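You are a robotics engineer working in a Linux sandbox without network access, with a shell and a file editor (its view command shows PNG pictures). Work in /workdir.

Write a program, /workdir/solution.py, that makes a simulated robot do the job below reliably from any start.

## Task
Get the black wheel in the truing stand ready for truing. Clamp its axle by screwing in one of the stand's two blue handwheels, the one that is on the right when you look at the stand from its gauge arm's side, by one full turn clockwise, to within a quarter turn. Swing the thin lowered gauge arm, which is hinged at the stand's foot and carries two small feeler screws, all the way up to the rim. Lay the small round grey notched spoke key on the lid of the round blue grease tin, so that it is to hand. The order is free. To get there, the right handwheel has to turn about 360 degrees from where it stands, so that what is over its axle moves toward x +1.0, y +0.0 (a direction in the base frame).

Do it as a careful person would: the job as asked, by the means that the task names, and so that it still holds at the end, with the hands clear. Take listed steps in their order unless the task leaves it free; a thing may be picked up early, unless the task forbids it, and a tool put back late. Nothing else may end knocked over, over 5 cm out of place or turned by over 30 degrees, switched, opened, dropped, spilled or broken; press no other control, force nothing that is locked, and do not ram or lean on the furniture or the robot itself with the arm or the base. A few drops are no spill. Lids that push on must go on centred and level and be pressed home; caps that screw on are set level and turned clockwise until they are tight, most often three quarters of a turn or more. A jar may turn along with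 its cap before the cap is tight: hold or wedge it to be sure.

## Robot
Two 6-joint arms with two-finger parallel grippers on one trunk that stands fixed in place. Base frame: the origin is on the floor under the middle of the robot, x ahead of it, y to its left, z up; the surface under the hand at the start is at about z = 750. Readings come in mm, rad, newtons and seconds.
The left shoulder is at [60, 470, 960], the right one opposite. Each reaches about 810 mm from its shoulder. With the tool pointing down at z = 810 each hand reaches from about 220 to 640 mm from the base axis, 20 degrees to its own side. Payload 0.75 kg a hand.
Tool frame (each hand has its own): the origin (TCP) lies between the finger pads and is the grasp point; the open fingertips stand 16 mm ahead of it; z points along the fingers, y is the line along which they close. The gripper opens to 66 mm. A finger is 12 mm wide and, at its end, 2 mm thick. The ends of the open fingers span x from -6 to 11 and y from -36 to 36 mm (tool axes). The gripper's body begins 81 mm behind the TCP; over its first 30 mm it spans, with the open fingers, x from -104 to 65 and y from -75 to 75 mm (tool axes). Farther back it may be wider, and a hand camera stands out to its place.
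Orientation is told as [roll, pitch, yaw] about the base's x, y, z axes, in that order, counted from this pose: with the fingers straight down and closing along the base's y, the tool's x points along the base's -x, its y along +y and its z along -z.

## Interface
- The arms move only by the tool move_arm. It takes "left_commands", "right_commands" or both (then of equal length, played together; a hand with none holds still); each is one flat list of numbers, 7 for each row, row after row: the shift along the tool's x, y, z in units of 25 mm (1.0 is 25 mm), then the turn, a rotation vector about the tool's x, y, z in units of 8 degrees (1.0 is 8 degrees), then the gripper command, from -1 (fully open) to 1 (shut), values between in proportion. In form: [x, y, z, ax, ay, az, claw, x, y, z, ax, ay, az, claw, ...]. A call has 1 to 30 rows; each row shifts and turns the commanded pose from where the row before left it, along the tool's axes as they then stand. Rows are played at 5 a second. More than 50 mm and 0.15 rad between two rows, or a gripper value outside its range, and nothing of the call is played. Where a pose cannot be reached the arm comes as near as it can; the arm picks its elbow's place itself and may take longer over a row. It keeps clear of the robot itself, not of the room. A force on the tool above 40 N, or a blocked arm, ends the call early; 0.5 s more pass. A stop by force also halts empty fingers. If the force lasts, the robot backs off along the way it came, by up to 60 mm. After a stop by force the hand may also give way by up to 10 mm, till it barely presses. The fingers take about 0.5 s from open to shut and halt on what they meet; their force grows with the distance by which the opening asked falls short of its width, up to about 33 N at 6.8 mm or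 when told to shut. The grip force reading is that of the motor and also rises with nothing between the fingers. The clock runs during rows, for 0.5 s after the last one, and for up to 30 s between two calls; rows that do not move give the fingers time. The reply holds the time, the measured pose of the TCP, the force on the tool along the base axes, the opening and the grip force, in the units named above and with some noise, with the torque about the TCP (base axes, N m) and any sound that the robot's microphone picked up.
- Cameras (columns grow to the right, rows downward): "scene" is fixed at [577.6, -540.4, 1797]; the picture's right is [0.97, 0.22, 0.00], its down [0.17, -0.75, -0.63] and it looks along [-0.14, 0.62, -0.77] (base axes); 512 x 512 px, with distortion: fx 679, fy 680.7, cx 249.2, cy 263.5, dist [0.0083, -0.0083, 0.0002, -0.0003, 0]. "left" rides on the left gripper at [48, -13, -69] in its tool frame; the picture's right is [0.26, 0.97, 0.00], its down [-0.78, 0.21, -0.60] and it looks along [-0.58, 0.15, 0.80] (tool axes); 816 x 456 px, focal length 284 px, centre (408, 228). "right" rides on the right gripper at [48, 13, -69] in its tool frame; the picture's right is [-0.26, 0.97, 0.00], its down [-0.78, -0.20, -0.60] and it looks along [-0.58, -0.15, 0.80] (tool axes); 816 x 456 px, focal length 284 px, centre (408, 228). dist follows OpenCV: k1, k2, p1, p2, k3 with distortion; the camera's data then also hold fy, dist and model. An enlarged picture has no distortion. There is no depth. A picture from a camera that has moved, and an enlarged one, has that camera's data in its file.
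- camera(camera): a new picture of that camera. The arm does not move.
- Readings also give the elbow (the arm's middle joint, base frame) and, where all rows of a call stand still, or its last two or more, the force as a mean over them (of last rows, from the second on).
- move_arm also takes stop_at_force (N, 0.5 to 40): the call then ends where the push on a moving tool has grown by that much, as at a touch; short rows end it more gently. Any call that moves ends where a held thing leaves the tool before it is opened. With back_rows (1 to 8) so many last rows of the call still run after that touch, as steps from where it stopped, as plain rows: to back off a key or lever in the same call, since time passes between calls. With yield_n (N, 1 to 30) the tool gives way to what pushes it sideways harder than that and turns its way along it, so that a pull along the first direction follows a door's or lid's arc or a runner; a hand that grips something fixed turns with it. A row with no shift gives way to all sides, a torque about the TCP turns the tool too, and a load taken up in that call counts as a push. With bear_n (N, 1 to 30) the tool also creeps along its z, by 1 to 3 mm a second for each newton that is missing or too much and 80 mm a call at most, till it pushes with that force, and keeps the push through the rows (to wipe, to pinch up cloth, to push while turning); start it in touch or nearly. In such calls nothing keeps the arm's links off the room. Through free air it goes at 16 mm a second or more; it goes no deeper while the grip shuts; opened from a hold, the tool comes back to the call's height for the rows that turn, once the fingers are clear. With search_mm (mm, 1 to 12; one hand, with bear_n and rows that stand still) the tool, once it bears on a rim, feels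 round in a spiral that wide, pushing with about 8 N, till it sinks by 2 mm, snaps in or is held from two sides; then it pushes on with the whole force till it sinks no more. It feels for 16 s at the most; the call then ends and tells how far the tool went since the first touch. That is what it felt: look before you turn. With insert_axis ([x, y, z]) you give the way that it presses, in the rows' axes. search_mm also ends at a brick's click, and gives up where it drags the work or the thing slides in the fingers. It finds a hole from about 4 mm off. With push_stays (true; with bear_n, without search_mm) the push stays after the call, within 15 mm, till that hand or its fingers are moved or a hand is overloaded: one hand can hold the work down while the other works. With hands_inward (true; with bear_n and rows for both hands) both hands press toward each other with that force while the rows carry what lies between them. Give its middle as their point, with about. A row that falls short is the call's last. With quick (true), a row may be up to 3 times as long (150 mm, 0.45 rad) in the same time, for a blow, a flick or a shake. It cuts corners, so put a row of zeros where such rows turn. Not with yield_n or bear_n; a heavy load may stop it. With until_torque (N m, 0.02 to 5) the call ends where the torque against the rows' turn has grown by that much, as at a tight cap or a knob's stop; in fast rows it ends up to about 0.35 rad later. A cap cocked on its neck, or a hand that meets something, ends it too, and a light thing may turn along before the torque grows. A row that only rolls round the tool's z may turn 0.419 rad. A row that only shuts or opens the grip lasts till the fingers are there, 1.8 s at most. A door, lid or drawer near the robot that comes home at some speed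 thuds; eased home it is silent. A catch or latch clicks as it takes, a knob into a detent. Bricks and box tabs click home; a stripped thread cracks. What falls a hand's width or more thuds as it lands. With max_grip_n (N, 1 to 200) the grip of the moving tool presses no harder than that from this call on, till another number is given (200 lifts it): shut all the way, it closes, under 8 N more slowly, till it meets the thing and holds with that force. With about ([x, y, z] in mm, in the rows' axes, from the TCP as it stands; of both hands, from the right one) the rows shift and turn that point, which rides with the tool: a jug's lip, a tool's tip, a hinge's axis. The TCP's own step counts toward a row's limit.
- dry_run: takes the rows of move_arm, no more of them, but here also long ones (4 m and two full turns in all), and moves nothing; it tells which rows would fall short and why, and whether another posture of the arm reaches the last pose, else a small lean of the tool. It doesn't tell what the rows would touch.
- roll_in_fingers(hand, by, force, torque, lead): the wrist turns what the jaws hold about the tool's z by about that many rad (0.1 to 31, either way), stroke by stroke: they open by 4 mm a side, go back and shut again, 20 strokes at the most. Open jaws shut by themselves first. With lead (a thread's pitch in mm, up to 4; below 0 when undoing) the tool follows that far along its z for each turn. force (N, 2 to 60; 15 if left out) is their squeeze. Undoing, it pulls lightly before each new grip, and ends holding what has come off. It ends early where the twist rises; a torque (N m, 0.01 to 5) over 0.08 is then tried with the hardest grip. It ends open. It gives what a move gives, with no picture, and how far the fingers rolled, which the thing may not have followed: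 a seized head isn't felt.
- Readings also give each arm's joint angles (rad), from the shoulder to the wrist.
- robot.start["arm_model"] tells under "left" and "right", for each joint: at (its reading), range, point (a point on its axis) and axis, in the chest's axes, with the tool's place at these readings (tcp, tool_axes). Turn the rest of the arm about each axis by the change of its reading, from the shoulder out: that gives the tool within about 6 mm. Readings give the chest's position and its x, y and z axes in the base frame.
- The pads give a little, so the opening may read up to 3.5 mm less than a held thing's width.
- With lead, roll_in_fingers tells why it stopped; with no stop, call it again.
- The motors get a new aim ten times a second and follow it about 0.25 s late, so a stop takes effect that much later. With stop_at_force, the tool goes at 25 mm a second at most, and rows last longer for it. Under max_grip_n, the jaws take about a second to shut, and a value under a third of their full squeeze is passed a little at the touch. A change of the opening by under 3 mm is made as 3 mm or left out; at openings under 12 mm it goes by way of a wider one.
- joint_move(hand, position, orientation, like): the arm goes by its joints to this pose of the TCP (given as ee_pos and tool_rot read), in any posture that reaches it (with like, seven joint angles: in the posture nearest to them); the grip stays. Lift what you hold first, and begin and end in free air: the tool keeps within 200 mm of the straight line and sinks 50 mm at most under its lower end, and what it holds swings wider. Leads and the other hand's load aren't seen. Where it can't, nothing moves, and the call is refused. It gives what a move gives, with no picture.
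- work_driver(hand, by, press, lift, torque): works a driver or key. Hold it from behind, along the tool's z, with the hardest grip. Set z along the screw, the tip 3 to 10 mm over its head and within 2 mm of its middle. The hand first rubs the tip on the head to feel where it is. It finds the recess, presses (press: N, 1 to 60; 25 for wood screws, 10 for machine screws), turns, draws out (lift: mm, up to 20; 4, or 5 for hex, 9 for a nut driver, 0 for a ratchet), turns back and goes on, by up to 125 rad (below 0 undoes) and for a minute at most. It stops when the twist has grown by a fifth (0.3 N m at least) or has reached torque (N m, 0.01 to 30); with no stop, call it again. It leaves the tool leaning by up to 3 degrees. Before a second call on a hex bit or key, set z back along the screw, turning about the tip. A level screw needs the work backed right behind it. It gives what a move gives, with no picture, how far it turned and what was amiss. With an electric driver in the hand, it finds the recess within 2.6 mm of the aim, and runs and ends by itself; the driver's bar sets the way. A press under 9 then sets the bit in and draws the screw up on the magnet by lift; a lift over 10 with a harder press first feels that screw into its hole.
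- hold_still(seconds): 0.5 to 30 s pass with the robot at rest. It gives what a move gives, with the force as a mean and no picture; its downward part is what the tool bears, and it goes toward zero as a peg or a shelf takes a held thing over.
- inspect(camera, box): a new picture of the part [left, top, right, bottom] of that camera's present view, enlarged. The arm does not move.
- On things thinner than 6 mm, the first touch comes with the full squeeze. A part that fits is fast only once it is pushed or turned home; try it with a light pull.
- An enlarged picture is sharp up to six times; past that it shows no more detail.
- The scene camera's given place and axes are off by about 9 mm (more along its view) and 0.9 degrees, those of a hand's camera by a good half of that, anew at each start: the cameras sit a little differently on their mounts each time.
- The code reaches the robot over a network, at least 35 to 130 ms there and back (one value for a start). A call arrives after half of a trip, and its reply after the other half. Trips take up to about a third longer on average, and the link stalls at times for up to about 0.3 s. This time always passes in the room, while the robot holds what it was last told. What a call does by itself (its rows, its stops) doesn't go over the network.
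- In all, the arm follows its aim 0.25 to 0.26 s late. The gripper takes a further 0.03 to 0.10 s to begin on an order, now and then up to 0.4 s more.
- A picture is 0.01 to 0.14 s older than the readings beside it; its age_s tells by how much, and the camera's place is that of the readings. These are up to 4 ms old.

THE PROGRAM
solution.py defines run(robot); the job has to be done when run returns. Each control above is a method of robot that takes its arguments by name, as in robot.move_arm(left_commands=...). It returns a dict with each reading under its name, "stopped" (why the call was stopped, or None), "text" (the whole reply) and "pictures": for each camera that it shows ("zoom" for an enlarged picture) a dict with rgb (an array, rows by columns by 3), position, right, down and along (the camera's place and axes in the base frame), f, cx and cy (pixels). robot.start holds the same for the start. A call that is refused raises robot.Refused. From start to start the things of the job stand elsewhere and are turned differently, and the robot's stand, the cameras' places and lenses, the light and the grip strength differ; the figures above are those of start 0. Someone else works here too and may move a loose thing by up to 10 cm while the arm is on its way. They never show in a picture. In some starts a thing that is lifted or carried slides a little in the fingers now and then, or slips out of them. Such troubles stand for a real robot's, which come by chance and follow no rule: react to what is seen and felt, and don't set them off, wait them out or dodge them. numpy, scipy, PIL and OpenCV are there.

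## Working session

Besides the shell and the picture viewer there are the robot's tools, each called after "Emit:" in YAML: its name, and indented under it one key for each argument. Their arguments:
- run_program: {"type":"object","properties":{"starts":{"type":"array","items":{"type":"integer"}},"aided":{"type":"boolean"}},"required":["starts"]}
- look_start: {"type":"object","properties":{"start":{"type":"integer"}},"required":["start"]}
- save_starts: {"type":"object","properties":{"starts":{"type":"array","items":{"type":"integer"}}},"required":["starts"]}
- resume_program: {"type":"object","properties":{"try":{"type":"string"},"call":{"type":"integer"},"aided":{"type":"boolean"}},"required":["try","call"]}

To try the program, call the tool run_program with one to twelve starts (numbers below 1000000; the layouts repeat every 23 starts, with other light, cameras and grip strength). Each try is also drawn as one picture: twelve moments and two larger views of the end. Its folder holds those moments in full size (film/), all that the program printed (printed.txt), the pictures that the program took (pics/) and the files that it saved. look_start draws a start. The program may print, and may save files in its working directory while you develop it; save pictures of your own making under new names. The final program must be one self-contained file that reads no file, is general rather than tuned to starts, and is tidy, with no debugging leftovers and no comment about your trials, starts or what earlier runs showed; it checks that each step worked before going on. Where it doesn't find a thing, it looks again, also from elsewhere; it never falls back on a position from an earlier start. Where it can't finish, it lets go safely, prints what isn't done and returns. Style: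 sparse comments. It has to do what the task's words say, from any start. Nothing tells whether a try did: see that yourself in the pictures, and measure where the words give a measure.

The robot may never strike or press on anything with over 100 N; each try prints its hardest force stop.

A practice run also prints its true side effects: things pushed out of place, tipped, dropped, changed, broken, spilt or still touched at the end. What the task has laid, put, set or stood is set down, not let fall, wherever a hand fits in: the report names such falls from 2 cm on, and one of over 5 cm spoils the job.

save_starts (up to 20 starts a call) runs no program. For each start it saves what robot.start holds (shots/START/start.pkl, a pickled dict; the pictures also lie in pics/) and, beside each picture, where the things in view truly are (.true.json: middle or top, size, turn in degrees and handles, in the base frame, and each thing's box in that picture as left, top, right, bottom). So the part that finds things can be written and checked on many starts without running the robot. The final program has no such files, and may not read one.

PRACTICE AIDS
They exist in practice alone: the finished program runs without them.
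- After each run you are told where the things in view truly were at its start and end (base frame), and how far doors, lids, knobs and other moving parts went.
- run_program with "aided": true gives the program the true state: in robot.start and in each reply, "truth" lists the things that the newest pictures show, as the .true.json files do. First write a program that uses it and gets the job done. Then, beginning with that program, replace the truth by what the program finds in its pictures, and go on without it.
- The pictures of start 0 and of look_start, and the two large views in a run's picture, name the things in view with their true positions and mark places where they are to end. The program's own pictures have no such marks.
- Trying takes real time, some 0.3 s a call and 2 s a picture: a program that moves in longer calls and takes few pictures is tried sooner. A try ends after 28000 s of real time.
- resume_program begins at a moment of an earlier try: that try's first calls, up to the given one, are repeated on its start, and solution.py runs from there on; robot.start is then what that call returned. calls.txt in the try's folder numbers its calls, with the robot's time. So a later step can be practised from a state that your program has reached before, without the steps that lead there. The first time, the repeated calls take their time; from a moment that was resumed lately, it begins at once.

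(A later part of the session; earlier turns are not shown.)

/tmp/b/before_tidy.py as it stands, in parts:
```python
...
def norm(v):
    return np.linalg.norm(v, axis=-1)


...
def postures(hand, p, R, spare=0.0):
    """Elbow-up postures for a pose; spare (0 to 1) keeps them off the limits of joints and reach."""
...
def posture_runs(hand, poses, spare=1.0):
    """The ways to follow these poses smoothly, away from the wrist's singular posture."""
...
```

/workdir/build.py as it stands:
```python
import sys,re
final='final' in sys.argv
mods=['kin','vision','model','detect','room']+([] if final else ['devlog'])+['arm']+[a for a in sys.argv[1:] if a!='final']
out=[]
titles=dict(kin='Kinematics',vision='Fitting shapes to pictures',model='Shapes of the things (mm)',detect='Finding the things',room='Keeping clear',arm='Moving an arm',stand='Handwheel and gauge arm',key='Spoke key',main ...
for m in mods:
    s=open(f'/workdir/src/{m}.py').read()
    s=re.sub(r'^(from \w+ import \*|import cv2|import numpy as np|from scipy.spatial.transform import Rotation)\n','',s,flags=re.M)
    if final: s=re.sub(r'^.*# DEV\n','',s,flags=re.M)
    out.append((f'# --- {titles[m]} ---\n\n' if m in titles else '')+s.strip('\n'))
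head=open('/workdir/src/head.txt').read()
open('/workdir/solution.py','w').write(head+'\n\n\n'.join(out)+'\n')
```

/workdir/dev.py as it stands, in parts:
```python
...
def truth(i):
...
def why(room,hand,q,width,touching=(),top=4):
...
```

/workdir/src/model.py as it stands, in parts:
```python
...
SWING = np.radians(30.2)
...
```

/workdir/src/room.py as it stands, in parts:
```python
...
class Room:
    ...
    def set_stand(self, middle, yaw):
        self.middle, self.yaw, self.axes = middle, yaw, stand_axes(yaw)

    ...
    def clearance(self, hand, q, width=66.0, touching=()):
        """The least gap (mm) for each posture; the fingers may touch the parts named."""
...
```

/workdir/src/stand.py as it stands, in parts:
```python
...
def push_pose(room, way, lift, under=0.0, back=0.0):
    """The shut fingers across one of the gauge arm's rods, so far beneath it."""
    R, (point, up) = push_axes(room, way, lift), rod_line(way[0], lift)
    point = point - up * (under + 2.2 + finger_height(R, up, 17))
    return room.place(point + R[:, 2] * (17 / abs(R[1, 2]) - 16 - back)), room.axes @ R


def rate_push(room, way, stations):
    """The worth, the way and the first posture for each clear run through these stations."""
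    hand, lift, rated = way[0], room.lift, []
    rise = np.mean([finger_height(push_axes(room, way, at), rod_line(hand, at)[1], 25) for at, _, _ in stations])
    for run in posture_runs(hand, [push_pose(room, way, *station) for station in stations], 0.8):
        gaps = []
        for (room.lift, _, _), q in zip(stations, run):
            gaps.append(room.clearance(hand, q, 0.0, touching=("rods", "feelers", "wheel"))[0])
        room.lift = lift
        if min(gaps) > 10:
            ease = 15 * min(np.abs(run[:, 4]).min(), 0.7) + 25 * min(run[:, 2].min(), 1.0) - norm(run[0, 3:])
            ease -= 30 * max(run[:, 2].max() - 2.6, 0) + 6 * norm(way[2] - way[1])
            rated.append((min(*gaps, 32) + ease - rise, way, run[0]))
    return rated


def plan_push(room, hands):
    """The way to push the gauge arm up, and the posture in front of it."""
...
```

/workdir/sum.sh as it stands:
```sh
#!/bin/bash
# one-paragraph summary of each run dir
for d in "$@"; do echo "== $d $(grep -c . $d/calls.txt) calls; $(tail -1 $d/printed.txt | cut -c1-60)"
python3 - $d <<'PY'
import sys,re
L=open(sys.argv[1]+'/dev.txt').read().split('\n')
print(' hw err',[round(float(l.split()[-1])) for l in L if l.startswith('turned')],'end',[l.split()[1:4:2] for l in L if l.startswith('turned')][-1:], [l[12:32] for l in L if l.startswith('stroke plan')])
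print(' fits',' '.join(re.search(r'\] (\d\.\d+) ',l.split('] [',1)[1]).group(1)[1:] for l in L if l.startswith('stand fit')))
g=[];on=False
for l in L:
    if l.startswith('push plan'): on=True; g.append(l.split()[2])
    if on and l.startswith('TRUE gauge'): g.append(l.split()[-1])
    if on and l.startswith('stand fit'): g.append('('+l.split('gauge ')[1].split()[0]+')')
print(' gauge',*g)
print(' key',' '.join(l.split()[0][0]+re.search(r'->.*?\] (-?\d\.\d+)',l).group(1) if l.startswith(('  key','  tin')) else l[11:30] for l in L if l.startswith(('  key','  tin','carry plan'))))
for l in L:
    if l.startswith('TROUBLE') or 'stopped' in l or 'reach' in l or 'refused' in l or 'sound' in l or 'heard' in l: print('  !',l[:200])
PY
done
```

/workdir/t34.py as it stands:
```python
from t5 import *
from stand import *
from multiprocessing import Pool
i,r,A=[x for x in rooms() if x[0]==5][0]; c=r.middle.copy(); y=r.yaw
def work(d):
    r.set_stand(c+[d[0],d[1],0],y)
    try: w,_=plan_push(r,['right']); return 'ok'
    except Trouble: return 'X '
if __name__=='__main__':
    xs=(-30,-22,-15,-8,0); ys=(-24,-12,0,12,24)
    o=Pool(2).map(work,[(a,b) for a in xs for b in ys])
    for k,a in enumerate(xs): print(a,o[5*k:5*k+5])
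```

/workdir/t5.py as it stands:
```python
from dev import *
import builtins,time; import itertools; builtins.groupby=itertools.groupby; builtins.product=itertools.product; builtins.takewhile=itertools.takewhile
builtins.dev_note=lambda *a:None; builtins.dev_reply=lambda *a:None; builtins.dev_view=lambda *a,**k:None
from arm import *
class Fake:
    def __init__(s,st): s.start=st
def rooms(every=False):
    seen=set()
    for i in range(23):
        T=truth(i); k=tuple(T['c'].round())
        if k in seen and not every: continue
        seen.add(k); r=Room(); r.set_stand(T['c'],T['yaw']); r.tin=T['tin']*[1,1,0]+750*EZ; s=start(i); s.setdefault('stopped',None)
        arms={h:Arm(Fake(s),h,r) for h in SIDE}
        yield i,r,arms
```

```bash
cd /workdir && grep -h "^push plan" runs/0[23]*_start{5,28,51}/dev.txt | sort | uniq -c; cat > t35.py <<'E'
from t5 import *
from stand import *
i,r,A=[x for x in rooms() if x[0]==5][0]; c=r.middle.copy(); y=r.yaw
ends = [(0, 18, 75), (0, 18, 35), (0, 18, 0)], [(SWING, -5, 0), (SWING, 20, 35), (SWING, 20, 70)]
G=list(product(range(40,141,10),(0,8,16,24,32,42,52),(15,30,45)))
for dx in (0,-15,-30):
    r.set_stand(c+[dx,0,0],y)
    for e,end in enumerate(ends):
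        out=[]
        for a in G:
            w=('right',np.radians(a),np.radians(a))
            for run in posture_runs('right',[push_pose(r,w,*s) for s in end],0.8):
                g=[]
                for (r.lift,_,_),q in zip(end,run): g.append((r.clearance('right',q,0.,("rods","feelers","wheel"))[0],why(r,'right',q,0.,("rods","feelers","wheel"),1)[0][1]))
                r.lift=0; out.append((round(min(g)[0]),a,min(g)[1],round(run[:,2].max(),2)))
        out.sort(reverse=True); print(dx,'end',e,len(out),sum(o[0]>10 for o in out),out[:5])
E
python3 t35.py
```

```text
      2 push plan right [110.  32.  15.] [100.  16.  45.] [-0.3  0.   2.8 -1.6 -1.   0.6]
      1 push plan right [110.  32.  15.] [100.  16.  45.] [-0.3  0.   2.8 -1.7 -1.   0.6]
      1 push plan right [110.  32.  15.] [100.  16.  45.] [-0.4  0.1  2.8 -1.7 -1.   0.6]
      2 push plan right [110.  32.  30.] [100.  16.  45.] [-0.3  0.1  2.9 -1.6 -1.   0.8]
      2 push plan right [110.  32.  30.] [100.  16.  45.] [-0.4  0.   2.9 -1.7 -1.   0.8]
      1 push plan right [120.   8. -30.] [-0.6  0.1  2.6 -1.9 -1.6 -0.1]
      1 push plan right [120.  24.   0.] [-0.5  0.3  2.7 -1.9 -1.2  0.2]
0 end 0 195 7 [(18, (110, 32, 15), 'trunk', np.float64(2.89)), (15, (110, 32, 30), 'feelers', np.float64(2.88)), (15, (110, 32, 30), 'feelers', np.float64(2.88)), (14, (120, 32, 15), 'rods', np.float64(2.77)), (11, (120, 24, 30), 'clutter', np.float64(2.73))]
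0 end 1 254 89 [(41, (40, 8, 45), 'feelers', np.float64(2.81)), (39, (110, 8, 30), 'clutter right', np.float64(2.8)), (39, (110, 8, 30), 'clutter right', np.float64(2.8)), (39, (40, 8, 30), 'feelers', np.float64(2.81)), (38, (110, 8, 45), 'handwheel', np.float64(2.8))]
-15 end 0 183 0 [(10, (120, 32, 30), 'wheel', np.float64(2.8)), (10, (120, 32, 30), 'wheel', np.float64(2.8)), (9, (120, 24, 30), 'trunk', np.float64(2.78)), (8, (120, 24, 15), 'trunk', np.float64(2.79)), (7, (120, 24, 45), 'trunk', np.float64(2.78))]
-15 end 1 244 81 [(41, (40, 8, 45), 'feelers', np.float64(2.83)), (39, (110, 8, 30), 'clutter right', np.float64(2.85)), (39, (110, 8, 30), 'clutter right', np.float64(2.85)), (38, (110, 8, 15), 'clutter right', np.float64(2.86)), (38, (110, 8, 15), 'clutter right', np.float64(2.86))]
-30 end 0 170 0 [(1, (120, 32, 30), 'trunk', np.float64(2.85)), (1, (120, 32, 30), 'trunk', np.float64(2.85)), (0, (120, 42, 30), 'trunk', np.float64(2.86)), (0, (120, 42, 30), 'trunk', np.float64(2.86)), (0, (120, 32, 15), 'trunk', np.float64(2.86))]
-30 end 1 233 74 [(37, (120, 8, 15), 'clutter right', np.float64(2.78)), (37, (120, 8, 15), 'clutter right', np.float64(2.78)), (36, (40, 8, 45), 'mounts', np.float64(2.84)), (36, (40, 8, 15), 'feelers', np.float64(2.84)), (34, (110, 16, 30), 'mounts', np.float64(2.88))]
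```

```bash
cd /workdir && python3 - <<'E'
import glob,re,numpy as np
np.set_printoptions(precision=0,suppress=True,linewidth=200)
out=[]
for d in sorted(glob.glob('runs/02[3-8]_start*')+glob.glob('runs/030_*')):
    if '027' in d: continue
    M=[];k=None;hw=None;sc=None
    for l in open(d+'/dev.txt'):
        if l.startswith('survey') and sc is None: sc=np.array(re.findall(r'\[(.*?)\]',l)[0].split(),float)
        if l.startswith('  middle'): M.append(np.array(re.findall(r'\[(.*?)\]',l)[0].split(),float))
        if l.startswith('push plan') and k is None: k=len(M); h=l.split()[2][0]
    n=np.linalg.norm
    out.append((int(d.split('start')[1])%23,h,round(n(M[0]-sc)),round(n(M[k]-M[k-1])),round(n(M[k+1]-M[k-1])),round(n(M[k+1]-M[k]))))
print('layout,hand, scene->first look, plan->gauge look, plan->ready look, gauge look->ready look')
print(' '.join('%d%s:%d/%d/%d/%d'%o for o in sorted(out)))
E
```

```text
layout,hand, scene->first look, plan->gauge look, plan->ready look, gauge look->ready look
0l:18/13/13/3 1l:12/28/30/7 1l:17/30/31/6 2l:7/8/12/6 2l:15/17/20/8 3l:17/16/21/7 3l:22/29/27/3 4r:3/7/7/5 4r:5/3/4/4 5r:21/18/14/7 5r:36/18/16/5 6l:27/37/41/7 6l:31/30/35/11 7r:7/7/10/4 7r:8/7/10/3 7r:31/5/8/5 8l:24/28/25/4 8l:43/29/28/2 9l:10/24/31/9 9l:11/24/24/3 10r:23/11/21/12 10r:24/8/17/12 10r:24/9/11/5 11r:17/11/12/1 11r:20/9/8/1 12l:19/27/25/4 12l:24/25/23/5 13r:10/4/3/3 13r:10/6/3/4 13r:13/4/4/2 14r:14/3/5/5 15r:15/22/24/12 15r:16/13/16/16 15r:24/25/27/14 15r:25/28/33/14 16r:15/1/3/2 17r:15/10/10/4 18r:5/14/16/8 18r:9/11/9/5 18r:9/14/13/8 19r:15/10/9/6 19r:19/10/9/7 20l:25/27/23/5 20l:48/30/28/3 21l:28/29/24/5 22l:8/3/1/2
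```

```bash
cd /workdir && python3 - <<'E'
s=open('src/stand.py').read()
a='''        if min(gaps) > 10:
'''
b='''        if min(gaps) > 0:
'''
assert a in s; s=s.replace(a,b)
a='rated.append((min(*gaps, 32) + ease - rise, way, run[0]))'
b='rated.append((min(*gaps, 32) + 8 * min(*gaps, 11) + ease - rise, way, run[0]))'
assert a in s; s=s.replace(a,b)
open('src/stand.py','w').write(s)
E
cat > t36.py <<'E'
from t5 import *
from stand import *
import re
from multiprocessing import Pool
R={i:r for i,r,A in rooms(True)}
ST=[(0, 18, 75), (0, 18, 35), (0, 18, 0),(SWING/2,0,0),(SWING, -5, 0), (SWING, 20, 35), (SWING, 20, 70)]
def gap(r,way,ready):
    g=[];q=ready
    for s in ST:
        o=postures(way[0],*push_pose(r,way,*s))
        if not o: r.lift=0; return 'X'
        q=min(o,key=lambda a:norm(a-q)); r.lift=s[0]; g.append(r.clearance(way[0],q,0.,("rods","feelers","wheel"))[0])
    r.lift=0; return round(min(g))
def work(d):
    i=int(d.split('start')[1])%23; r=R[i]; T=truth(i); M=[];k=None;yaw=None
    for l in open(d+'/dev.txt'):
        if l.startswith('survey') and yaw is None: yaw=np.radians(float(l.split()[-2]))
        if l.startswith('  middle'): M.append(np.array(re.findall(r'\[(.*?)\]',l)[0].split(),float))
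        if l.startswith('push plan') and k is None: k=len(M); h=l.split()[2]
    out=[]
    for m in (M[k-1],M[k]):
        r.set_stand(m,yaw)
        try: way,ready=plan_push(r,[h])
        except Trouble: out.append('none'); continue
        r.set_stand(M[k+1],yaw); a=gap(r,way,ready); r.set_stand(T['c'],T['yaw']); b=gap(r,way,ready)
        out.append('%s read %s true %s'%(np.degrees(way[1]).round().astype(int).tolist(),a,b))
    return d[5:],i,h[0],*out
if __name__=='__main__':
    D=[d for d in sorted(glob.glob('runs/02[3-8]_start*')+glob.glob('runs/030_*')) if '027' not in d and int(d.split('start')[1])%23 in (5,15,18,6,1,7,10,9)]
    for o in sorted(Pool(2).map(work,D),key=lambda o:o[1]): print(*o[:4],' -> ',o[4])
E
python3 t36.py; python3 t34.py 2>&1 | tail -5
```

```text
023_start1 1 l [90, 16, 15] read 6 true 13  ->  [100, 24, 15] read 36 true 39
030_start47 1 l [90, 16, 15] read 7 true 13  ->  [100, 24, 15] read 36 true 39
023_start28 5 r [110, 32, 30] read 15 true 15  ->  [110, 32, 15] read 26 true 18
028_start51 5 r [110, 32, 30] read 15 true 15  ->  [110, 32, 15] read 26 true 18
023_start6 6 l [90, 8, 30] read 6 true 24  ->  [100, 16, 30] read 34 true 41
030_start52 6 l [90, 8, 30] read 5 true 24  ->  [100, 16, 30] read 34 true 41
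023_start7 7 r [70, 16, 15] read 31 true 31  ->  [70, 8, 30] read 32 true 28
024_start7 7 r [70, 16, 15] read 31 true 31  ->  [70, 8, 30] read 32 true 28
030_start53 7 r [70, 16, 15] read 31 true 31  ->  [70, 16, 15] read 31 true 31
025_start9 9 l [80, 16, 15] read 36 true 33  ->  [80, 16, 15] read 36 true 33
030_start55 9 l [90, 16, 15] read 34 true 41  ->  [80, 16, 15] read 35 true 33
025_start10 10 r [70, 16, 15] read 27 true 31  ->  [70, 16, 15] read 27 true 31
026_start10 10 r [70, 16, 15] read 27 true 31  ->  [70, 16, 15] read 27 true 31
030_start56 10 r [70, 16, 15] read 27 true 31  ->  [70, 16, 30] read 26 true 26
023_start15 15 r [110, 24, 30] read 5 true 10  ->  [110, 32, 15] read 26 true 26
024_start15 15 r [110, 24, 30] read 2 true 10  ->  [110, 32, 15] read 26 true 26
025_start38 15 r [110, 32, 15] read 26 true 26  ->  [110, 32, 15] read 26 true 26
028_start61 15 r [110, 24, 30] read 2 true 10  ->  [110, 32, 15] read 26 true 26
023_start18 18 r [110, 32, 15] read 26 true 26  ->  [110, 32, 15] read 26 true 26
025_start41 18 r [110, 32, 15] read 26 true 26  ->  [110, 32, 15] read 26 true 26
028_start64 18 r [110, 32, 15] read 26 true 26  ->  [110, 32, 15] read 26 true 26
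-30 ['ok', 'ok', 'ok', 'ok', 'ok']
-22 ['ok', 'ok', 'ok', 'ok', 'ok']
-15 ['ok', 'ok', 'ok', 'ok', 'ok']
-8 ['ok', 'ok', 'ok', 'ok', 'ok']
0 ['ok', 'ok', 'ok', 'ok', 'ok']
```

```bash
cd /workdir; ./sum.sh runs/030_start{48,50,55,56} | grep -v "^ fits" | cut -c1-260; python3 - <<'E'
import glob,re
E=[];F=[];P=[]
for d in glob.glob('/workdir/runs/030_*'):
    for l in open(d+'/dev.txt'):
        if l.startswith('turned'): E.append(abs(float(l.split()[-1])))
        if l.startswith('stand fit'): F.append(float(re.search(r'\] (\d\.\d+) ',l.split('] [',1)[1]).group(1)))
print('max lobe error',sorted(E)[-5:],'min fit',sorted(F)[:5])
E
python3 build.py stand key main
```

```text
== runs/030_start48 168 calls; Done: the axle is clamped, the gauge arm is up and the spoke
 hw err [-3, -2, -5, 0, -3, -2, -5, -1] end [['358.61', '0']] ['[-30.   0.] 1 62.0 [']
 gauge left (31.57) (31.99) (3.41) (-1.26) left (-1.26)
 key t0.99 t0.77 k0.25 k0.79 left [ 0. 80.] [ 0. k0.79 k0.77 t0.82 t0.96 k0.83
== runs/030_start50 177 calls; Done: the axle is clamped, the gauge arm is up and the spoke
 hw err [-2, -5, 1, -3, -1, -2, -2, -1] end [['357.68', '0']] ['[-35.   0.] 1 62.0 [']
 gauge right (31.52) (31.73) (4.44) (-1.12) right (-1.11)
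 key t0.96 t0.95 k0.23 k0.78 left [315.  90.] [  k0.78 k0.76 t0.91 t0.96 k0.81
== runs/030_start55 157 calls; Done: the axle is clamped, the gauge arm is up and the spoke
 hw err [-1, 0, 4, -3, 0, 3, 0] end [['359.3', '0']] ['[-25.   0.] 1 62.0 [']
 gauge left (31.74) (31.65) (5.53) (-1.29) left (-1.27)
 key t0.88 t0.61 k0.7 left [240.  90.] [  k0.7 k0.66 t0.82 t0.87 k0.78
  !     l 288.0 [293.1 282.9 837.5] lag [ 0. 17.  6.  0.  0.  0.] F [ 0. -0.  4.] w 33.7 stopped in row 5 (left hand): the force on the tool passed its limit at 45 N (the readings are from after the stop)
== runs/030_start56 180 calls; Done: the axle is clamped, the gauge arm is up and the spoke
 hw err [-2, -7, -6, -3, -9, 2, -8, 5] end [['371.67', '0']] ['[-35.   0.] 1 62.0 [']
 gauge right (31.81) (31.98) (4.88) (-1.17) right (-1.17)
 key t0.98 t0.98 k0.24 k0.24 t0.88 k0.16 k0.79 left [210. 102.] [  k0.77 k0.12 t0.23 k0.78 left [150. 102.] [  k0.76 k0.71 t0.92 t0.97 k0.83
  ! TROUBLE the spoke key is not where it was
max lobe error [7.24, 7.75, 8.28, 8.82, 9.74] min fit [0.55, 0.55, 0.56, 0.57, 0.57]
```

Emit:
run_program:
  starts: [53,76,99,79,74,84,75,70]

```text
start 53: the program ran to its end; ended at 347 s after 175 calls; force stops 0; side effects: none; picture: runs/031_start53/film.png
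truly, at the start (base frame, mm): right handwheel middle [656.0, -83.0, 1092.0], turned to -360.0 degrees (shut 2160.0, open -3240.0); gauge arm middle [512.0, 76.0, 856.0], turned to 30.2 degrees (shut 0.0, open 32.0); round spoke key middle [302.0, 87.0, 753.0], turned 87.0 degrees; blue grease tin middle [406.0, 292.0, 786.0], turned 127.0 degrees; left feeler screw middle [395.0, 113.0, 914.0], turned to 0.0 degrees (shut 2160.0, open -1440.0); left handwheel middle [656.0, 210.0, 1106.0], turned to 0.0 degrees (shut 540.0, open -5400.0)
truly, at the end (base frame, mm): right handwheel middle [671.0, -77.0, 1092.0], turned to 4.2 degrees (shut 2160.0, open -3240.0); gauge arm middle [547.0, 71.0, 919.0], turned to -1.2 degrees (shut 0.0, open 32.0); round spoke key middle [414.0, 294.0, 825.0], turned 171.0 degrees; blue grease tin middle [406.0, 292.0, 786.0], turned 127.0 degrees; left feeler screw middle [476.0, 102.0, 1030.0], turned to 0.0 degrees (shut 2160.0, open -1440.0); left handwheel middle [658.0, 213.0, 1106.0], turned to -0.0 degrees (shut 540.0, open -5400.0)
truly, parts that move: right handwheel turns from 2160 (shut) to -3240 (open) degrees: -360 at the start, -360 to 4.2 on the way, 4.2 at the end; gauge arm turns from 0 (shut) to 32 (open) degrees: 30.2 at the start, -1.2 to 32 on the way, -1.2 at the end; left feeler screw turns from 2160 (shut) to -1440 (open) degrees: 0 at the start, 0 to 0 on the way, 0 at the end; left handwheel turns from 540 (shut) to -5400 (open) degrees: 0 at the start, 0 to 0 on the way, -0 at the end; right axle cup slides from 12 (shut) to -18 (open) mm: -2 at the start, -2 to 0 on the way, 0 at the end; hub flanges turns from 0 (shut) to 4 (open) degrees: -0.2 at the start, -0.2 to -0.2 on the way, -0.2 at the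 end; wheel hub turns from 0 (shut) to 4 (open) degrees: -0.2 at the start, -0.2 to -0.2 on the way, -0.2 at the end; spare bronze wheel axle turns from 0 (shut) to 360 (open) degrees: 0.1 at the start, 0 to 0.1 on the way, 0 at the end
Done: the axle is clamped, the gauge arm is up and the spoke key lies on the tin.

start 76: the program ran to its end; ended at 317 s after 158 calls; force stops 0; side effects: none; picture: runs/031_start76/film.png
truly, at the start (base frame, mm): right handwheel middle [656.0, -83.0, 1092.0], turned to -360.0 degrees (shut 2160.0, open -3240.0); gauge arm middle [512.0, 76.0, 856.0], turned to 30.2 degrees (shut 0.0, open 32.0); round spoke key middle [302.0, 87.0, 753.0], turned 87.0 degrees; blue grease tin middle [406.0, 292.0, 786.0], turned 127.0 degrees; left feeler screw middle [395.0, 113.0, 914.0], turned to 0.0 degrees (shut 2160.0, open -1440.0); left handwheel middle [656.0, 210.0, 1106.0], turned to 0.0 degrees (shut 540.0, open -5400.0)
truly, at the end (base frame, mm): right handwheel middle [664.0, -79.0, 1092.0], turned to -14.6 degrees (shut 2160.0, open -3240.0); gauge arm middle [543.0, 73.0, 919.0], turned to -0.9 degrees (shut 0.0, open 32.0); round spoke key middle [409.0, 291.0, 825.0], turned 117.0 degrees; blue grease tin middle [406.0, 292.0, 786.0], turned 127.0 degrees; left feeler screw middle [471.0, 105.0, 1029.0], turned to 0.0 degrees (shut 2160.0, open -1440.0); left handwheel middle [657.0, 212.0, 1106.0], turned to -0.0 degrees (shut 540.0, open -5400.0)
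truly, parts that move: right handwheel turns from 2160 (shut) to -3240 (open) degrees: -360 at the start, -360 to -14.6 on the way, -14.6 at the end; gauge arm turns from 0 (shut) to 32 (open) degrees: 30.2 at the start, -0.9 to 31.9 on the way, -0.9 at the end; left feeler screw turns from 2160 (shut) to -1440 (open) degrees: 0 at the start, 0 to 0 on the way, 0 at the end; left handwheel turns from 540 (shut) to -5400 (open) degrees: 0 at the start, 0 to 0 on the way, -0 at the end; right axle cup slides from 12 (shut) to -18 (open) mm: -2 at the start, -2 to -0.1 on the way, -0.1 at the end; wheel hub turns from 0 (shut) to 4 (open) degrees: -0.2 at the start, -0.2 to -0.2 on the way, -0.2 at the end; hub flanges turns from 0 (shut) to 4 (open) degrees: -0.2 at the start, -0.3 to -0.2 on the way, -0.2 at the end; spare bronze wheel axle turns from 0 (shut) to 360 (open) degrees: 0.1 at the start, 0.1 to 0.1 on the way, 0.1 at the end
Done: the axle is clamped, the gauge arm is up and the spoke key lies on the tin.

start 99: the program ran to its end; ended at 334 s after 160 calls; force stops 0; side effects: none; picture: runs/031_start99/film.png
truly, at the start (base frame, mm): right handwheel middle [656.0, -83.0, 1092.0], turned to -360.0 degrees (shut 2160.0, open -3240.0); gauge arm middle [512.0, 76.0, 856.0], turned to 30.2 degrees (shut 0.0, open 32.0); round spoke key middle [302.0, 87.0, 753.0], turned 87.0 degrees; blue grease tin middle [406.0, 292.0, 786.0], turned 127.0 degrees; left feeler screw middle [395.0, 113.0, 914.0], turned to 0.0 degrees (shut 2160.0, open -1440.0); left handwheel middle [656.0, 210.0, 1106.0], turned to 0.0 degrees (shut 540.0, open -5400.0)
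truly, at the end (base frame, mm): right handwheel middle [669.0, -79.0, 1092.0], turned to -3.8 degrees (shut 2160.0, open -3240.0); gauge arm middle [545.0, 70.0, 920.0], turned to -1.4 degrees (shut 0.0, open 32.0); round spoke key middle [408.0, 293.0, 825.0], turned 117.0 degrees; blue grease tin middle [406.0, 292.0, 786.0], turned 127.0 degrees; left feeler screw middle [474.0, 101.0, 1031.0], turned to 0.0 degrees (shut 2160.0, open -1440.0); left handwheel middle [656.0, 212.0, 1106.0], turned to -0.0 degrees (shut 540.0, open -5400.0)
truly, parts that move: right handwheel turns from 2160 (shut) to -3240 (open) degrees: -360 at the start, -360 to -3.7 on the way, -3.8 at the end; gauge arm turns from 0 (shut) to 32 (open) degrees: 30.2 at the start, -1.4 to 31.9 on the way, -1.4 at the end; left feeler screw turns from 2160 (shut) to -1440 (open) degrees: 0 at the start, 0 to 0 on the way, 0 at the end; left handwheel turns from 540 (shut) to -5400 (open) degrees: 0 at the start, 0 to 0 on the way, -0 at the end; right axle cup slides from 12 (shut) to -18 (open) mm: -2 at the start, -2 to -0 on the way, -0 at the end; hub flanges turns from 0 (shut) to 4 (open) degrees: -0.2 at the start, -0.3 to -0.2 on the way, -0.3 at the end; spare bronze wheel axle turns from 0 (shut) to 360 (open) degrees: 0.1 at the start, 0.1 to 0.1 on the way, 0.1 at the end; wheel hub turns from 0 (shut) to 4 (open) degrees: -0.2 at the start, -0.2 to -0.2 on the way, -0.2 at the end
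Done: the axle is clamped, the gauge arm is up and the spoke key lies on the tin.

start 79: the program ran to its end; ended at 362 s after 171 calls; force stops 0; side effects: none; picture: runs/031_start79/film.png
truly, at the start (base frame, mm): right handwheel middle [706.0, -183.0, 1092.0], turned to -360.0 degrees (shut 2160.0, open -3240.0); gauge arm middle [562.0, -24.0, 856.0], turned to 30.2 degrees (shut 0.0, open 32.0); round spoke key middle [414.0, 40.0, 753.0], turned -25.0 degrees; blue grease tin middle [458.0, 164.0, 786.0], turned -119.0 degrees
truly, at the end (base frame, mm): right handwheel middle [701.0, -183.0, 1092.0], turned to -8.3 degrees (shut 2160.0, open -3240.0); gauge arm middle [586.0, -27.0, 918.0], turned to -0.6 degrees (shut 0.0, open 32.0); round spoke key middle [457.0, 159.0, 825.0], turned 15.0 degrees; blue grease tin middle [458.0, 164.0, 786.0], turned -119.0 degrees
truly, parts that move: right handwheel turns from 2160 (shut) to -3240 (open) degrees: -360 at the start, -360.1 to -8.3 on the way, -8.3 at the end; gauge arm turns from 0 (shut) to 32 (open) degrees: 30.2 at the start, -0.6 to 32 on the way, -0.6 at the end; right axle cup slides from 12 (shut) to -18 (open) mm: -2 at the start, -2 to -0 on the way, -0 at the end; spare bronze wheel axle turns from 0 (shut) to 360 (open) degrees: 0.1 at the start, 0 to 0.1 on the way, 0 at the end; wheel hub turns from 0 (shut) to 4 (open) degrees: -0.2 at the start, -0.2 to -0.2 on the way, -0.2 at the end; hub flanges turns from 0 (shut) to 4 (open) degrees: -0.2 at the start, -0.2 to -0.2 on the way, -0.2 at the end; wheel hub turns from 0 (shut) to 4 (open) degrees: 0.4 at the start, 0.4 to 0.4 on the way, 0.4 at the end; hub flanges turns from 0 (shut) to 4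 (open) degrees: -0.3 at the start, -0.3 to -0.3 on the way, -0.3 at the end
Done: the axle is clamped, the gauge arm is up and the spoke key lies on the tin.

start 74: the program ran to its end; ended at 353 s after 162 calls; force stops 0; side effects: none; picture: runs/031_start74/film.png
truly, at the start (base frame, mm): right handwheel middle [370.0, -558.0, 1092.0], turned to -360.0 degrees (shut 2160.0, open -3240.0); gauge arm middle [380.0, -343.0, 856.0], turned to 30.2 degrees (shut 0.0, open 32.0); round spoke key middle [374.0, -243.0, 753.0], turned 165.0 degrees; blue grease tin middle [511.0, -11.0, 786.0], turned -87.0 degrees; spoke nipple middle [344.0, -341.0, 1186.0], turned to -270.0 degrees (shut 720.0, open -900.0); spoke nipple middle [362.0, -357.0, 1222.0], turned to -60.0 degrees (shut 720.0, open -900.0); spoke nipple middle [336.0, -326.0, 1146.0], turned to -20.0 degrees (shut 720.0, open -900.0); spoke nipple middle [381.0, -382.0, 1252.0], turned to -360.0 degrees (shut 720.0, open -900.0); spoke nipple middle [331.0, -323.0, 1103.0], turned to -75.0 degrees (shut 720.0, open -900.0); spoke nipple middle [346.0, -333.0, 1018.0], turned to -40.0 degrees (shut 720.0, open -900.0); black bicycle wheel middle [469.0, -459.0, 1098.0], turned 44.0 degrees; hub flanges middle [469.0, -459.0, 1098.0], turned to -0.3 degrees (shut 0.0, open 4.0); wheel hub middle [469.0, -459.0, 1098.0], turned to 0.4 degrees (shut 0.0, open 4.0); black bicycle wheel axle middle [469.0, -459.0, 1098.0], turned to 0.8 degrees (shut 0.0, open 360.0); right feeler screw middle [258.0, -302.0, 910.0], turned to -0.0 degrees (shut 2160.0, open -1440.0); left feeler screw middle [324.0, -235.0, 914.0], turned to 0.0 degrees (shut 2160.0, open -1440.0)
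truly, at the end (base frame, mm): right handwheel middle [374.0, -559.0, 1092.0], turned to -8.9 degrees (shut 2160.0, open -3240.0); gauge arm middle [398.0, -366.0, 919.0], turned to -1.0 degrees (shut 0.0, open 32.0); round spoke key middle [508.0, -13.0, 825.0], turned -95.0 degrees; blue grease tin middle [511.0, -11.0, 786.0], turned -87.0 degrees; black bicycle wheel middle [470.0, -460.0, 1098.0], turned 48.0 degrees; hub flanges middle [470.0, -460.0, 1098.0], turned to -0.3 degrees (shut 0.0, open 4.0); wheel hub middle [470.0, -460.0, 1098.0], turned to 0.4 degrees (shut 0.0, open 4.0); black bicycle wheel axle middle [470.0, -460.0, 1098.0], turned to 0.8 degrees (shut 0.0, open 360.0); right feeler screw middle [306.0, -360.0, 1025.0], turned to -0.0 degrees (shut 2160.0, open -1440.0); spoke nipple middle [346.0, -335.0, 1019.0], turned to -40.0 degrees (shut 720.0, open -900.0); spoke nipple middle [365.0, -347.0, 982.0], turned to -15.0 degrees (shut 720.0, open -900.0); left axle cup middle [525.0, -404.0, 1102.0], slid to 0.0 (shut 3.0, open -30.0); spoke nipple middle [385.0, -369.0, 950.0], turned to -190.0 degrees (shut 720.0, open -900.0); spoke nipple middle [606.0, -593.0, 1136.0], turned to -205.0 degrees (shut 720.0, open -900.0); spoke nipple middle [607.0, -597.0, 1093.0], turned to -65.0 degrees (shut 720.0, open -900.0); left feeler screw middle [372.0, -292.0, 1029.0], turned to 0.0 degrees (shut 2160.0, open -1440.0)
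truly, parts that move: right handwheel turns from 2160 (shut) to -3240 (open) degrees: -360 at the start, -360.1 to -8.9 on the way, -8.9 at the end; gauge arm turns from 0 (shut) to 32 (open) degrees: 30.2 at the start, -1 to 31.5 on the way, -1 at the end; spoke nipple turns from 720 (shut) to -900 (open) degrees: -270 at the start, -270 to -270 on the way, -270 at the end; spoke nipple turns from 720 (shut) to -900 (open) degrees: -60 at the start, -60 to -60 on the way, -60 at the end; spoke nipple turns from 720 (shut) to -900 (open) degrees: -20 at the start, -20 to -20 on the way, -20 at the end; spoke nipple turns from 720 (shut) to -900 (open) degrees: -360 at the start, -360 to -360 on the way, -360 at the end; spoke nipple turns from 720 (shut) to -900 (open) degrees: -75 at the start, -75 to -75 on the way, -75 at the end; spoke nipple turns from 720 (shut) to -900 (open) degrees: -40 at the start, -40 to -40 on the way, -40 at the end
trouble: the right arm was stopped: stopped in row 5 (right hand): the held thing left the tool; the commanded pose is now the measured one
Done: the axle is clamped, the gauge arm is up and the spoke key lies on the tin.

start 84: the program ran to its end; ended at 355 s after 163 calls; force stops 0; side effects: none; picture: runs/031_start84/film.png
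truly, at the start (base frame, mm): right handwheel middle [406.0, -593.0, 1092.0], turned to -360.0 degrees (shut 2160.0, open -3240.0); gauge arm middle [416.0, -379.0, 856.0], turned to 30.2 degrees (shut 0.0, open 32.0); round spoke key middle [372.0, -310.0, 753.0], turned 157.0 degrees; blue grease tin middle [554.0, -107.0, 786.0], turned -121.0 degrees; spoke nipple middle [115.0, -711.0, 809.0], turned to 0.0 degrees (shut 720.0, open -900.0); spare bronze wheel middle [91.0, -902.0, 825.0], turned -123.0 degrees; wheel hub middle [91.0, -902.0, 825.0], turned to -0.2 degrees (shut 0.0, open 4.0); spare bronze wheel axle middle [91.0, -902.0, 825.0], turned to 0.1 degrees (shut 0.0, open 360.0); hub flanges middle [91.0, -902.0, 825.0], turned to -0.2 degrees (shut 0.0, open 4.0); black bicycle wheel middle [504.0, -494.0, 1098.0], turned 44.0 degrees; black bicycle wheel axle middle [504.0, -494.0, 1098.0], turned to 0.8 degrees (shut 0.0, open 360.0); hub flanges middle [504.0, -494.0, 1098.0], turned to -0.3 degrees (shut 0.0, open 4.0); wheel hub middle [504.0, -494.0, 1098.0], turned to 0.4 degrees (shut 0.0, open 4.0)
truly, at the end (base frame, mm): right handwheel middle [411.0, -594.0, 1092.0], turned to -0.5 degrees (shut 2160.0, open -3240.0); gauge arm middle [434.0, -401.0, 919.0], turned to -0.8 degrees (shut 0.0, open 32.0); round spoke key middle [558.0, -111.0, 825.0], turned -111.0 degrees; blue grease tin middle [554.0, -107.0, 786.0], turned -121.0 degrees; spoke nipple middle [115.0, -711.0, 809.0], turned to 0.0 degrees (shut 720.0, open -900.0); right feeler screw middle [342.0, -395.0, 1024.0], turned to -0.0 degrees (shut 2160.0, open -1440.0); spare bronze wheel middle [91.0, -902.0, 825.0], turned -123.0 degrees; wheel hub middle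 [91.0, -902.0, 825.0], turned to -0.2 degrees (shut 0.0, open 4.0); spare bronze wheel axle middle [91.0, -902.0, 825.0], turned to 0.1 degrees (shut 0.0, open 360.0); hub flanges middle [91.0, -902.0, 825.0], turned to -0.2 degrees (shut 0.0, open 4.0); black bicycle wheel middle [507.0, -495.0, 1098.0], turned 52.0 degrees; black bicycle wheel axle middle [507.0, -495.0, 1098.0], turned to 0.9 degrees (shut 0.0, open 360.0); hub flanges middle [507.0, -495.0, 1098.0], turned to -0.3 degrees (shut 0.0, open 4.0); wheel hub middle [507.0, -495.0, 1098.0], turned to 0.4 degrees (shut 0.0, open 4.0)
truly, parts that move: right handwheel turns from 2160 (shut) to -3240 (open) degrees: -360 at the start, -360.1 to -0.5 on the way, -0.5 at the end; gauge arm turns from 0 (shut) to 32 (open) degrees: 30.2 at the start, -0.8 to 31.6 on the way, -0.8 at the end; spoke nipple turns from 720 (shut) to -900 (open) degrees: 0 at the start, -50 to 0 on the way, 0 at the end; wheel hub turns from 0 (shut) to 4 (open) degrees: -0.2 at the start, -0.2 to -0.2 on the way, -0.2 at the end; spare bronze wheel axle turns from 0 (shut) to 360 (open) degrees: 0.1 at the start, 0.1 to 0.1 on the way, 0.1 at the end; hub flanges turns from 0 (shut) to 4 (open) degrees: -0.2 at the start, -0.2 to -0.2 on the way, -0.2 at the end; black bicycle wheel axle turns from 0 (shut) to 360 (open) degrees: 0.8 at the start, 0.6 to 0.9 on the way, 0.9 at the end; hub flanges turns from 0 (shut) to 4 (open) degrees: -0.3 at the start, -0.3 to -0.3 on the way, -0.3 at the end
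Done: the axle is clamped, the gauge arm is up and the spoke key lies on the tin.

start 75: the program ran to its end; ended at 307 s after 154 calls; force stops 0; side effects: none; picture: runs/031_start75/film.png
truly, at the start (base frame, mm): right handwheel middle [656.0, -183.0, 1092.0], turned to -360.0 degrees (shut 2160.0, open -3240.0); gauge arm middle [512.0, -24.0, 856.0], turned to 30.2 degrees (shut 0.0, open 32.0); round spoke key middle [346.0, 89.0, 753.0], turned 126.0 degrees; blue grease tin middle [329.0, 261.0, 786.0], turned 48.0 degrees
truly, at the end (base frame, mm): right handwheel middle [664.0, -179.0, 1092.0], turned to -7.1 degrees (shut 2160.0, open -3240.0); gauge arm middle [543.0, -28.0, 919.0], turned to -1.2 degrees (shut 0.0, open 32.0); round spoke key middle [335.0, 268.0, 825.0], turned 156.0 degrees; blue grease tin middle [329.0, 261.0, 786.0], turned 48.0 degrees; right feeler screw middle [474.0, -90.0, 1025.0], turned to -0.0 degrees (shut 2160.0, open -1440.0)
truly, parts that move: right handwheel turns from 2160 (shut) to -3240 (open) degrees: -360 at the start, -360.6 to -7.1 on the way, -7.1 at the end; gauge arm turns from 0 (shut) to 32 (open) degrees: 30.2 at the start, -1.2 to 31.7 on the way, -1.2 at the end; right axle cup slides from 12 (shut) to -18 (open) mm: -2 at the start, -2 to -0 on the way, -0 at the end; spare bronze wheel axle turns from 0 (shut) to 360 (open) degrees: 0.1 at the start, 0.1 to 0.1 on the way, 0.1 at the end; wheel hub turns from 0 (shut) to 4 (open) degrees: -0.2 at the start, -0.2 to -0.2 on the way, -0.2 at the end; hub flanges turns from 0 (shut) to 4 (open) degrees: -0.2 at the start, -0.2 to -0.2 on the way, -0.2 at the end; wheel hub turns from 0 (shut) to 4 (open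) degrees: 0.4 at the start, 0.4 to 0.4 on the way, 0.4 at the end; hub flanges turns from 0 (shut) to 4 (open) degrees: -0.3 at the start, -0.3 to -0.3 on the way, -0.3 at the end
Done: the axle is clamped, the gauge arm is up and the spoke key lies on the tin.

start 70: the program ran to its end; ended at 321 s after 156 calls; force stops 0; side effects: none; picture: runs/031_start70/film.png
truly, at the start (base frame, mm): right handwheel middle [606.0, -83.0, 1092.0], turned to -360.0 degrees (shut 2160.0, open -3240.0); gauge arm middle [462.0, 76.0, 856.0], turned to 30.2 degrees (shut 0.0, open 32.0); round spoke key middle [403.0, 58.0, 753.0], turned 59.0 degrees; blue grease tin middle [265.0, 271.0, 786.0], turned -32.0 degrees; left handwheel middle [606.0, 210.0, 1106.0], turned to 0.0 degrees (shut 540.0, open -5400.0); left feeler screw middle [345.0, 113.0, 914.0], turned to 0.0 degrees (shut 2160.0, open -1440.0)
truly, at the end (base frame, mm): right handwheel middle [612.0, -79.0, 1092.0], turned to -3.3 degrees (shut 2160.0, open -3240.0); gauge arm middle [492.0, 73.0, 919.0], turned to -1.1 degrees (shut 0.0, open 32.0); round spoke key middle [267.0, 273.0, 825.0], turned 148.0 degrees; blue grease tin middle [265.0, 271.0, 786.0], turned -32.0 degrees; left handwheel middle [607.0, 212.0, 1106.0], turned to -0.0 degrees (shut 540.0, open -5400.0); left feeler screw middle [421.0, 106.0, 1030.0], turned to 0.0 degrees (shut 2160.0, open -1440.0)
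truly, parts that move: right handwheel turns from 2160 (shut) to -3240 (open) degrees: -360 at the start, -360 to -3.3 on the way, -3.3 at the end; gauge arm turns from 0 (shut) to 32 (open) degrees: 30.2 at the start, -1.1 to 31.6 on the way, -1.1 at the end; left handwheel turns from 540 (shut) to -5400 (open) degrees: 0 at the start, 0 to 0 on the way, -0 at the end; left feeler screw turns from 2160 (shut) to -1440 (open) degrees: 0 at the start, 0 to 0 on the way, 0 at the end; spare bronze wheel axle turns from 0 (shut) to 360 (open) degrees: 0.1 at the start, 0.1 to 0.1 on the way, 0.1 at the end; hub flanges turns from 0 (shut) to 4 (open) degrees: -0.2 at the start, -0.3 to -0.2 on the way, -0.3 at the end; wheel hub turns from 0 (shut) to 4 (open) degrees: -0.2 at the start, -0.2 to 0.4 on the way, 0.4 at the end; right axle cup slides from 12 (shut) to -18 (open) mm: -2 at the start, -2 to -0 on the way, -0 at the end
Done: the axle is clamped, the gauge arm is up and the spoke key lies on the tin.
```

```bash
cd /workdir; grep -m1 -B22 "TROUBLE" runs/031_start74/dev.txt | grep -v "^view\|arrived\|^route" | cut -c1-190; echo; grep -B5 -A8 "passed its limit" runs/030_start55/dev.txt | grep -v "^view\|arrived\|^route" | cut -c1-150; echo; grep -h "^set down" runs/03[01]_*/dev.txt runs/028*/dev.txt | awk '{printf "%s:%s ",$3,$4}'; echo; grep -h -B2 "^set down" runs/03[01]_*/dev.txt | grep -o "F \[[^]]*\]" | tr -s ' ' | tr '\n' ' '
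```

```text
  key [ 344.  -246.5  750. ] -> [ 369.8 -248.7  756.3] 0.78 [16. 78. 18.  9. 10.  7.]
carry plan right [ 75. 114.] [ 0.8  0.6  1.5 -0.2  1.4 -0.5]
    r 265.0 [ 378.8 -214.7  834.5] lag [ 3.  9. -8.  1.  6. -7.] F [2. 5. 5.] w 66.0  
  key [ 369.8 -248.7  756.3] -> [ 372.8 -247.2  755.7] 0.75 [75. 75. 16.]
    r 266.4 [ 377.1 -231.6  793.2] lag [ 1.  5. -4.  3.  1. -5.] F [3. 5. 5.] w 52.0  
      off [ 0.  -0.3 -0.8] [ 0.1 -0.  -0.2]
  key [ 372.8 -247.2  755.7] -> [ 374.5 -246.9  754. ] 0.74 [74. 74. 15.]
    r 267.6 [ 376.  -240.1  777.4] lag [ 2.  6. -6.  4.  2. -3.] F [2. 3. 5.] w 52.0  
      off [-0.2  0.7 -0. ] [ 0.1 -0.  -0.1]
    r 268.6 [ 375.7 -241.2  770.1] lag [ 2. -3. -2.  5.  5. -3.] F [-0.  2. 12.] w 52.0  
      off [-0.5 -0.4  2.7] [ 0.1 -0.1 -0.1]
    r 269.4 [ 375.6 -241.2  770. ] lag [-0. 24.  5.  1.  1. -0.] F [-5. -6. -3.] w 52.0  
    r 270.5 [ 375.8 -241.2  770.4] lag [ 0. 24.  5. -1.  3.  0.] F [-6. -6.  0.] w 34.0  
    r 271.9 [ 379.6 -229.7  793.7] lag [-3. 41. 13.  2. -5.  6.] F [-2. -3. -9.] w 34.0  
      off [0.8 1.3 1.4] [ 0.3 -0.4 -0.4]
    r 274.1 [ 388.6 -194.6  876.4] lag [ 0. 25.  6.  0.  0.  0.] F [-6. -5. -1.] w 0.0 stopped in row 5 (right hand): the held thing left the tool; the commanded pose is now the measured one
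      off [0.3 1.  1.9] [ 0.4 -0.2  0. ]
TROUBLE the right arm was stopped: stopped in row 5 (right hand): the held thing left the tool; the commanded pose is now the measured one

  tin [282.9 288.7 746.3] -> [292.7 284.4 750.5] 0.82 [80. 82.]
    l 285.9 [292.9 284.4 852.8] lag [ 3. -4. -2. -6.  6.  4.] F [ 0. -1.  7.] w 33.7  
      off [-0.5  2.9  0.3] [ 0.2 -0.   0.2]
    l 288.0 [293.1 282.9 837.5] lag [ 0. 17.  6.  0.  0.  0.] F [ 0. -0.  4.] w 33.7 stopped in row 5 (left hand): the force on the tool passed its li
      off [-0.3  1.4  8. ] [-0.1 -0.3  0.9]
set down 9 8.05
    l 288.8 [293.1 282.9 837.6] lag [ 0. 17.  6. -0.  0. -1.] F [ 2. -0.  4.] w 33.7  
    l 289.7 [292.9 283.  837.6] lag [-0. 38.  6.  1. -6. -4.] F [ 3. -3. -7.] w 33.7  
      off [-0.2  0.1 -1.5] [ 0.   0.1 -0.1]
    l 290.9 [292.7 282.8 838.3] lag [-0. 36.  6.  2. -4. -4.] F [ 9. -7. -5.] w 45.6  
    l 292.0 [294.5 281.4 852.2] lag [-2. 43.  8.  3. -4. -8.] F [ -1.  -2. -11.] w 45.6  
      off [ 1.1 -0.1 -1.3] [ 0.1  0.1 -0.4]

9:4.66 9:12.58 9:15.11 9:7.1 9:8.43 9:13.97 9:7.23 9:8.05 9:8.48 9:7.47 9:5.2 9:7.22 9:14.03 9:6.29 9:9.31 9:11.51 9:6.48 9:11.35 9:7.49 9:7.81 9:7.23 9:6.93 9:6.04 9:8.9 9:4.99 9:7.84 
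F [-1. -4. 20.] F [-5. 3. 30.] F [ 6. -3. 31.] F [-4. 1. 22.] F [-1. -2. 32.] F [-7. 3. 28.] F [ 2. -1. 19.] F [ 0. -0. 4.] F [ 2. -2. 17.] F [ 3. -7. 22.] F [ 3. 0. 16.] F [ 1. 0. 20.] F [-1. -1. 31.] F [-2. 3. 23.] F [-4. -4. 11.] F [-1. 1. 36.] F [ 2. -0. 20.] F [ 1. -0. 18.] F [-0. 0. 10.] F [ 4. -2. 22.] 
```

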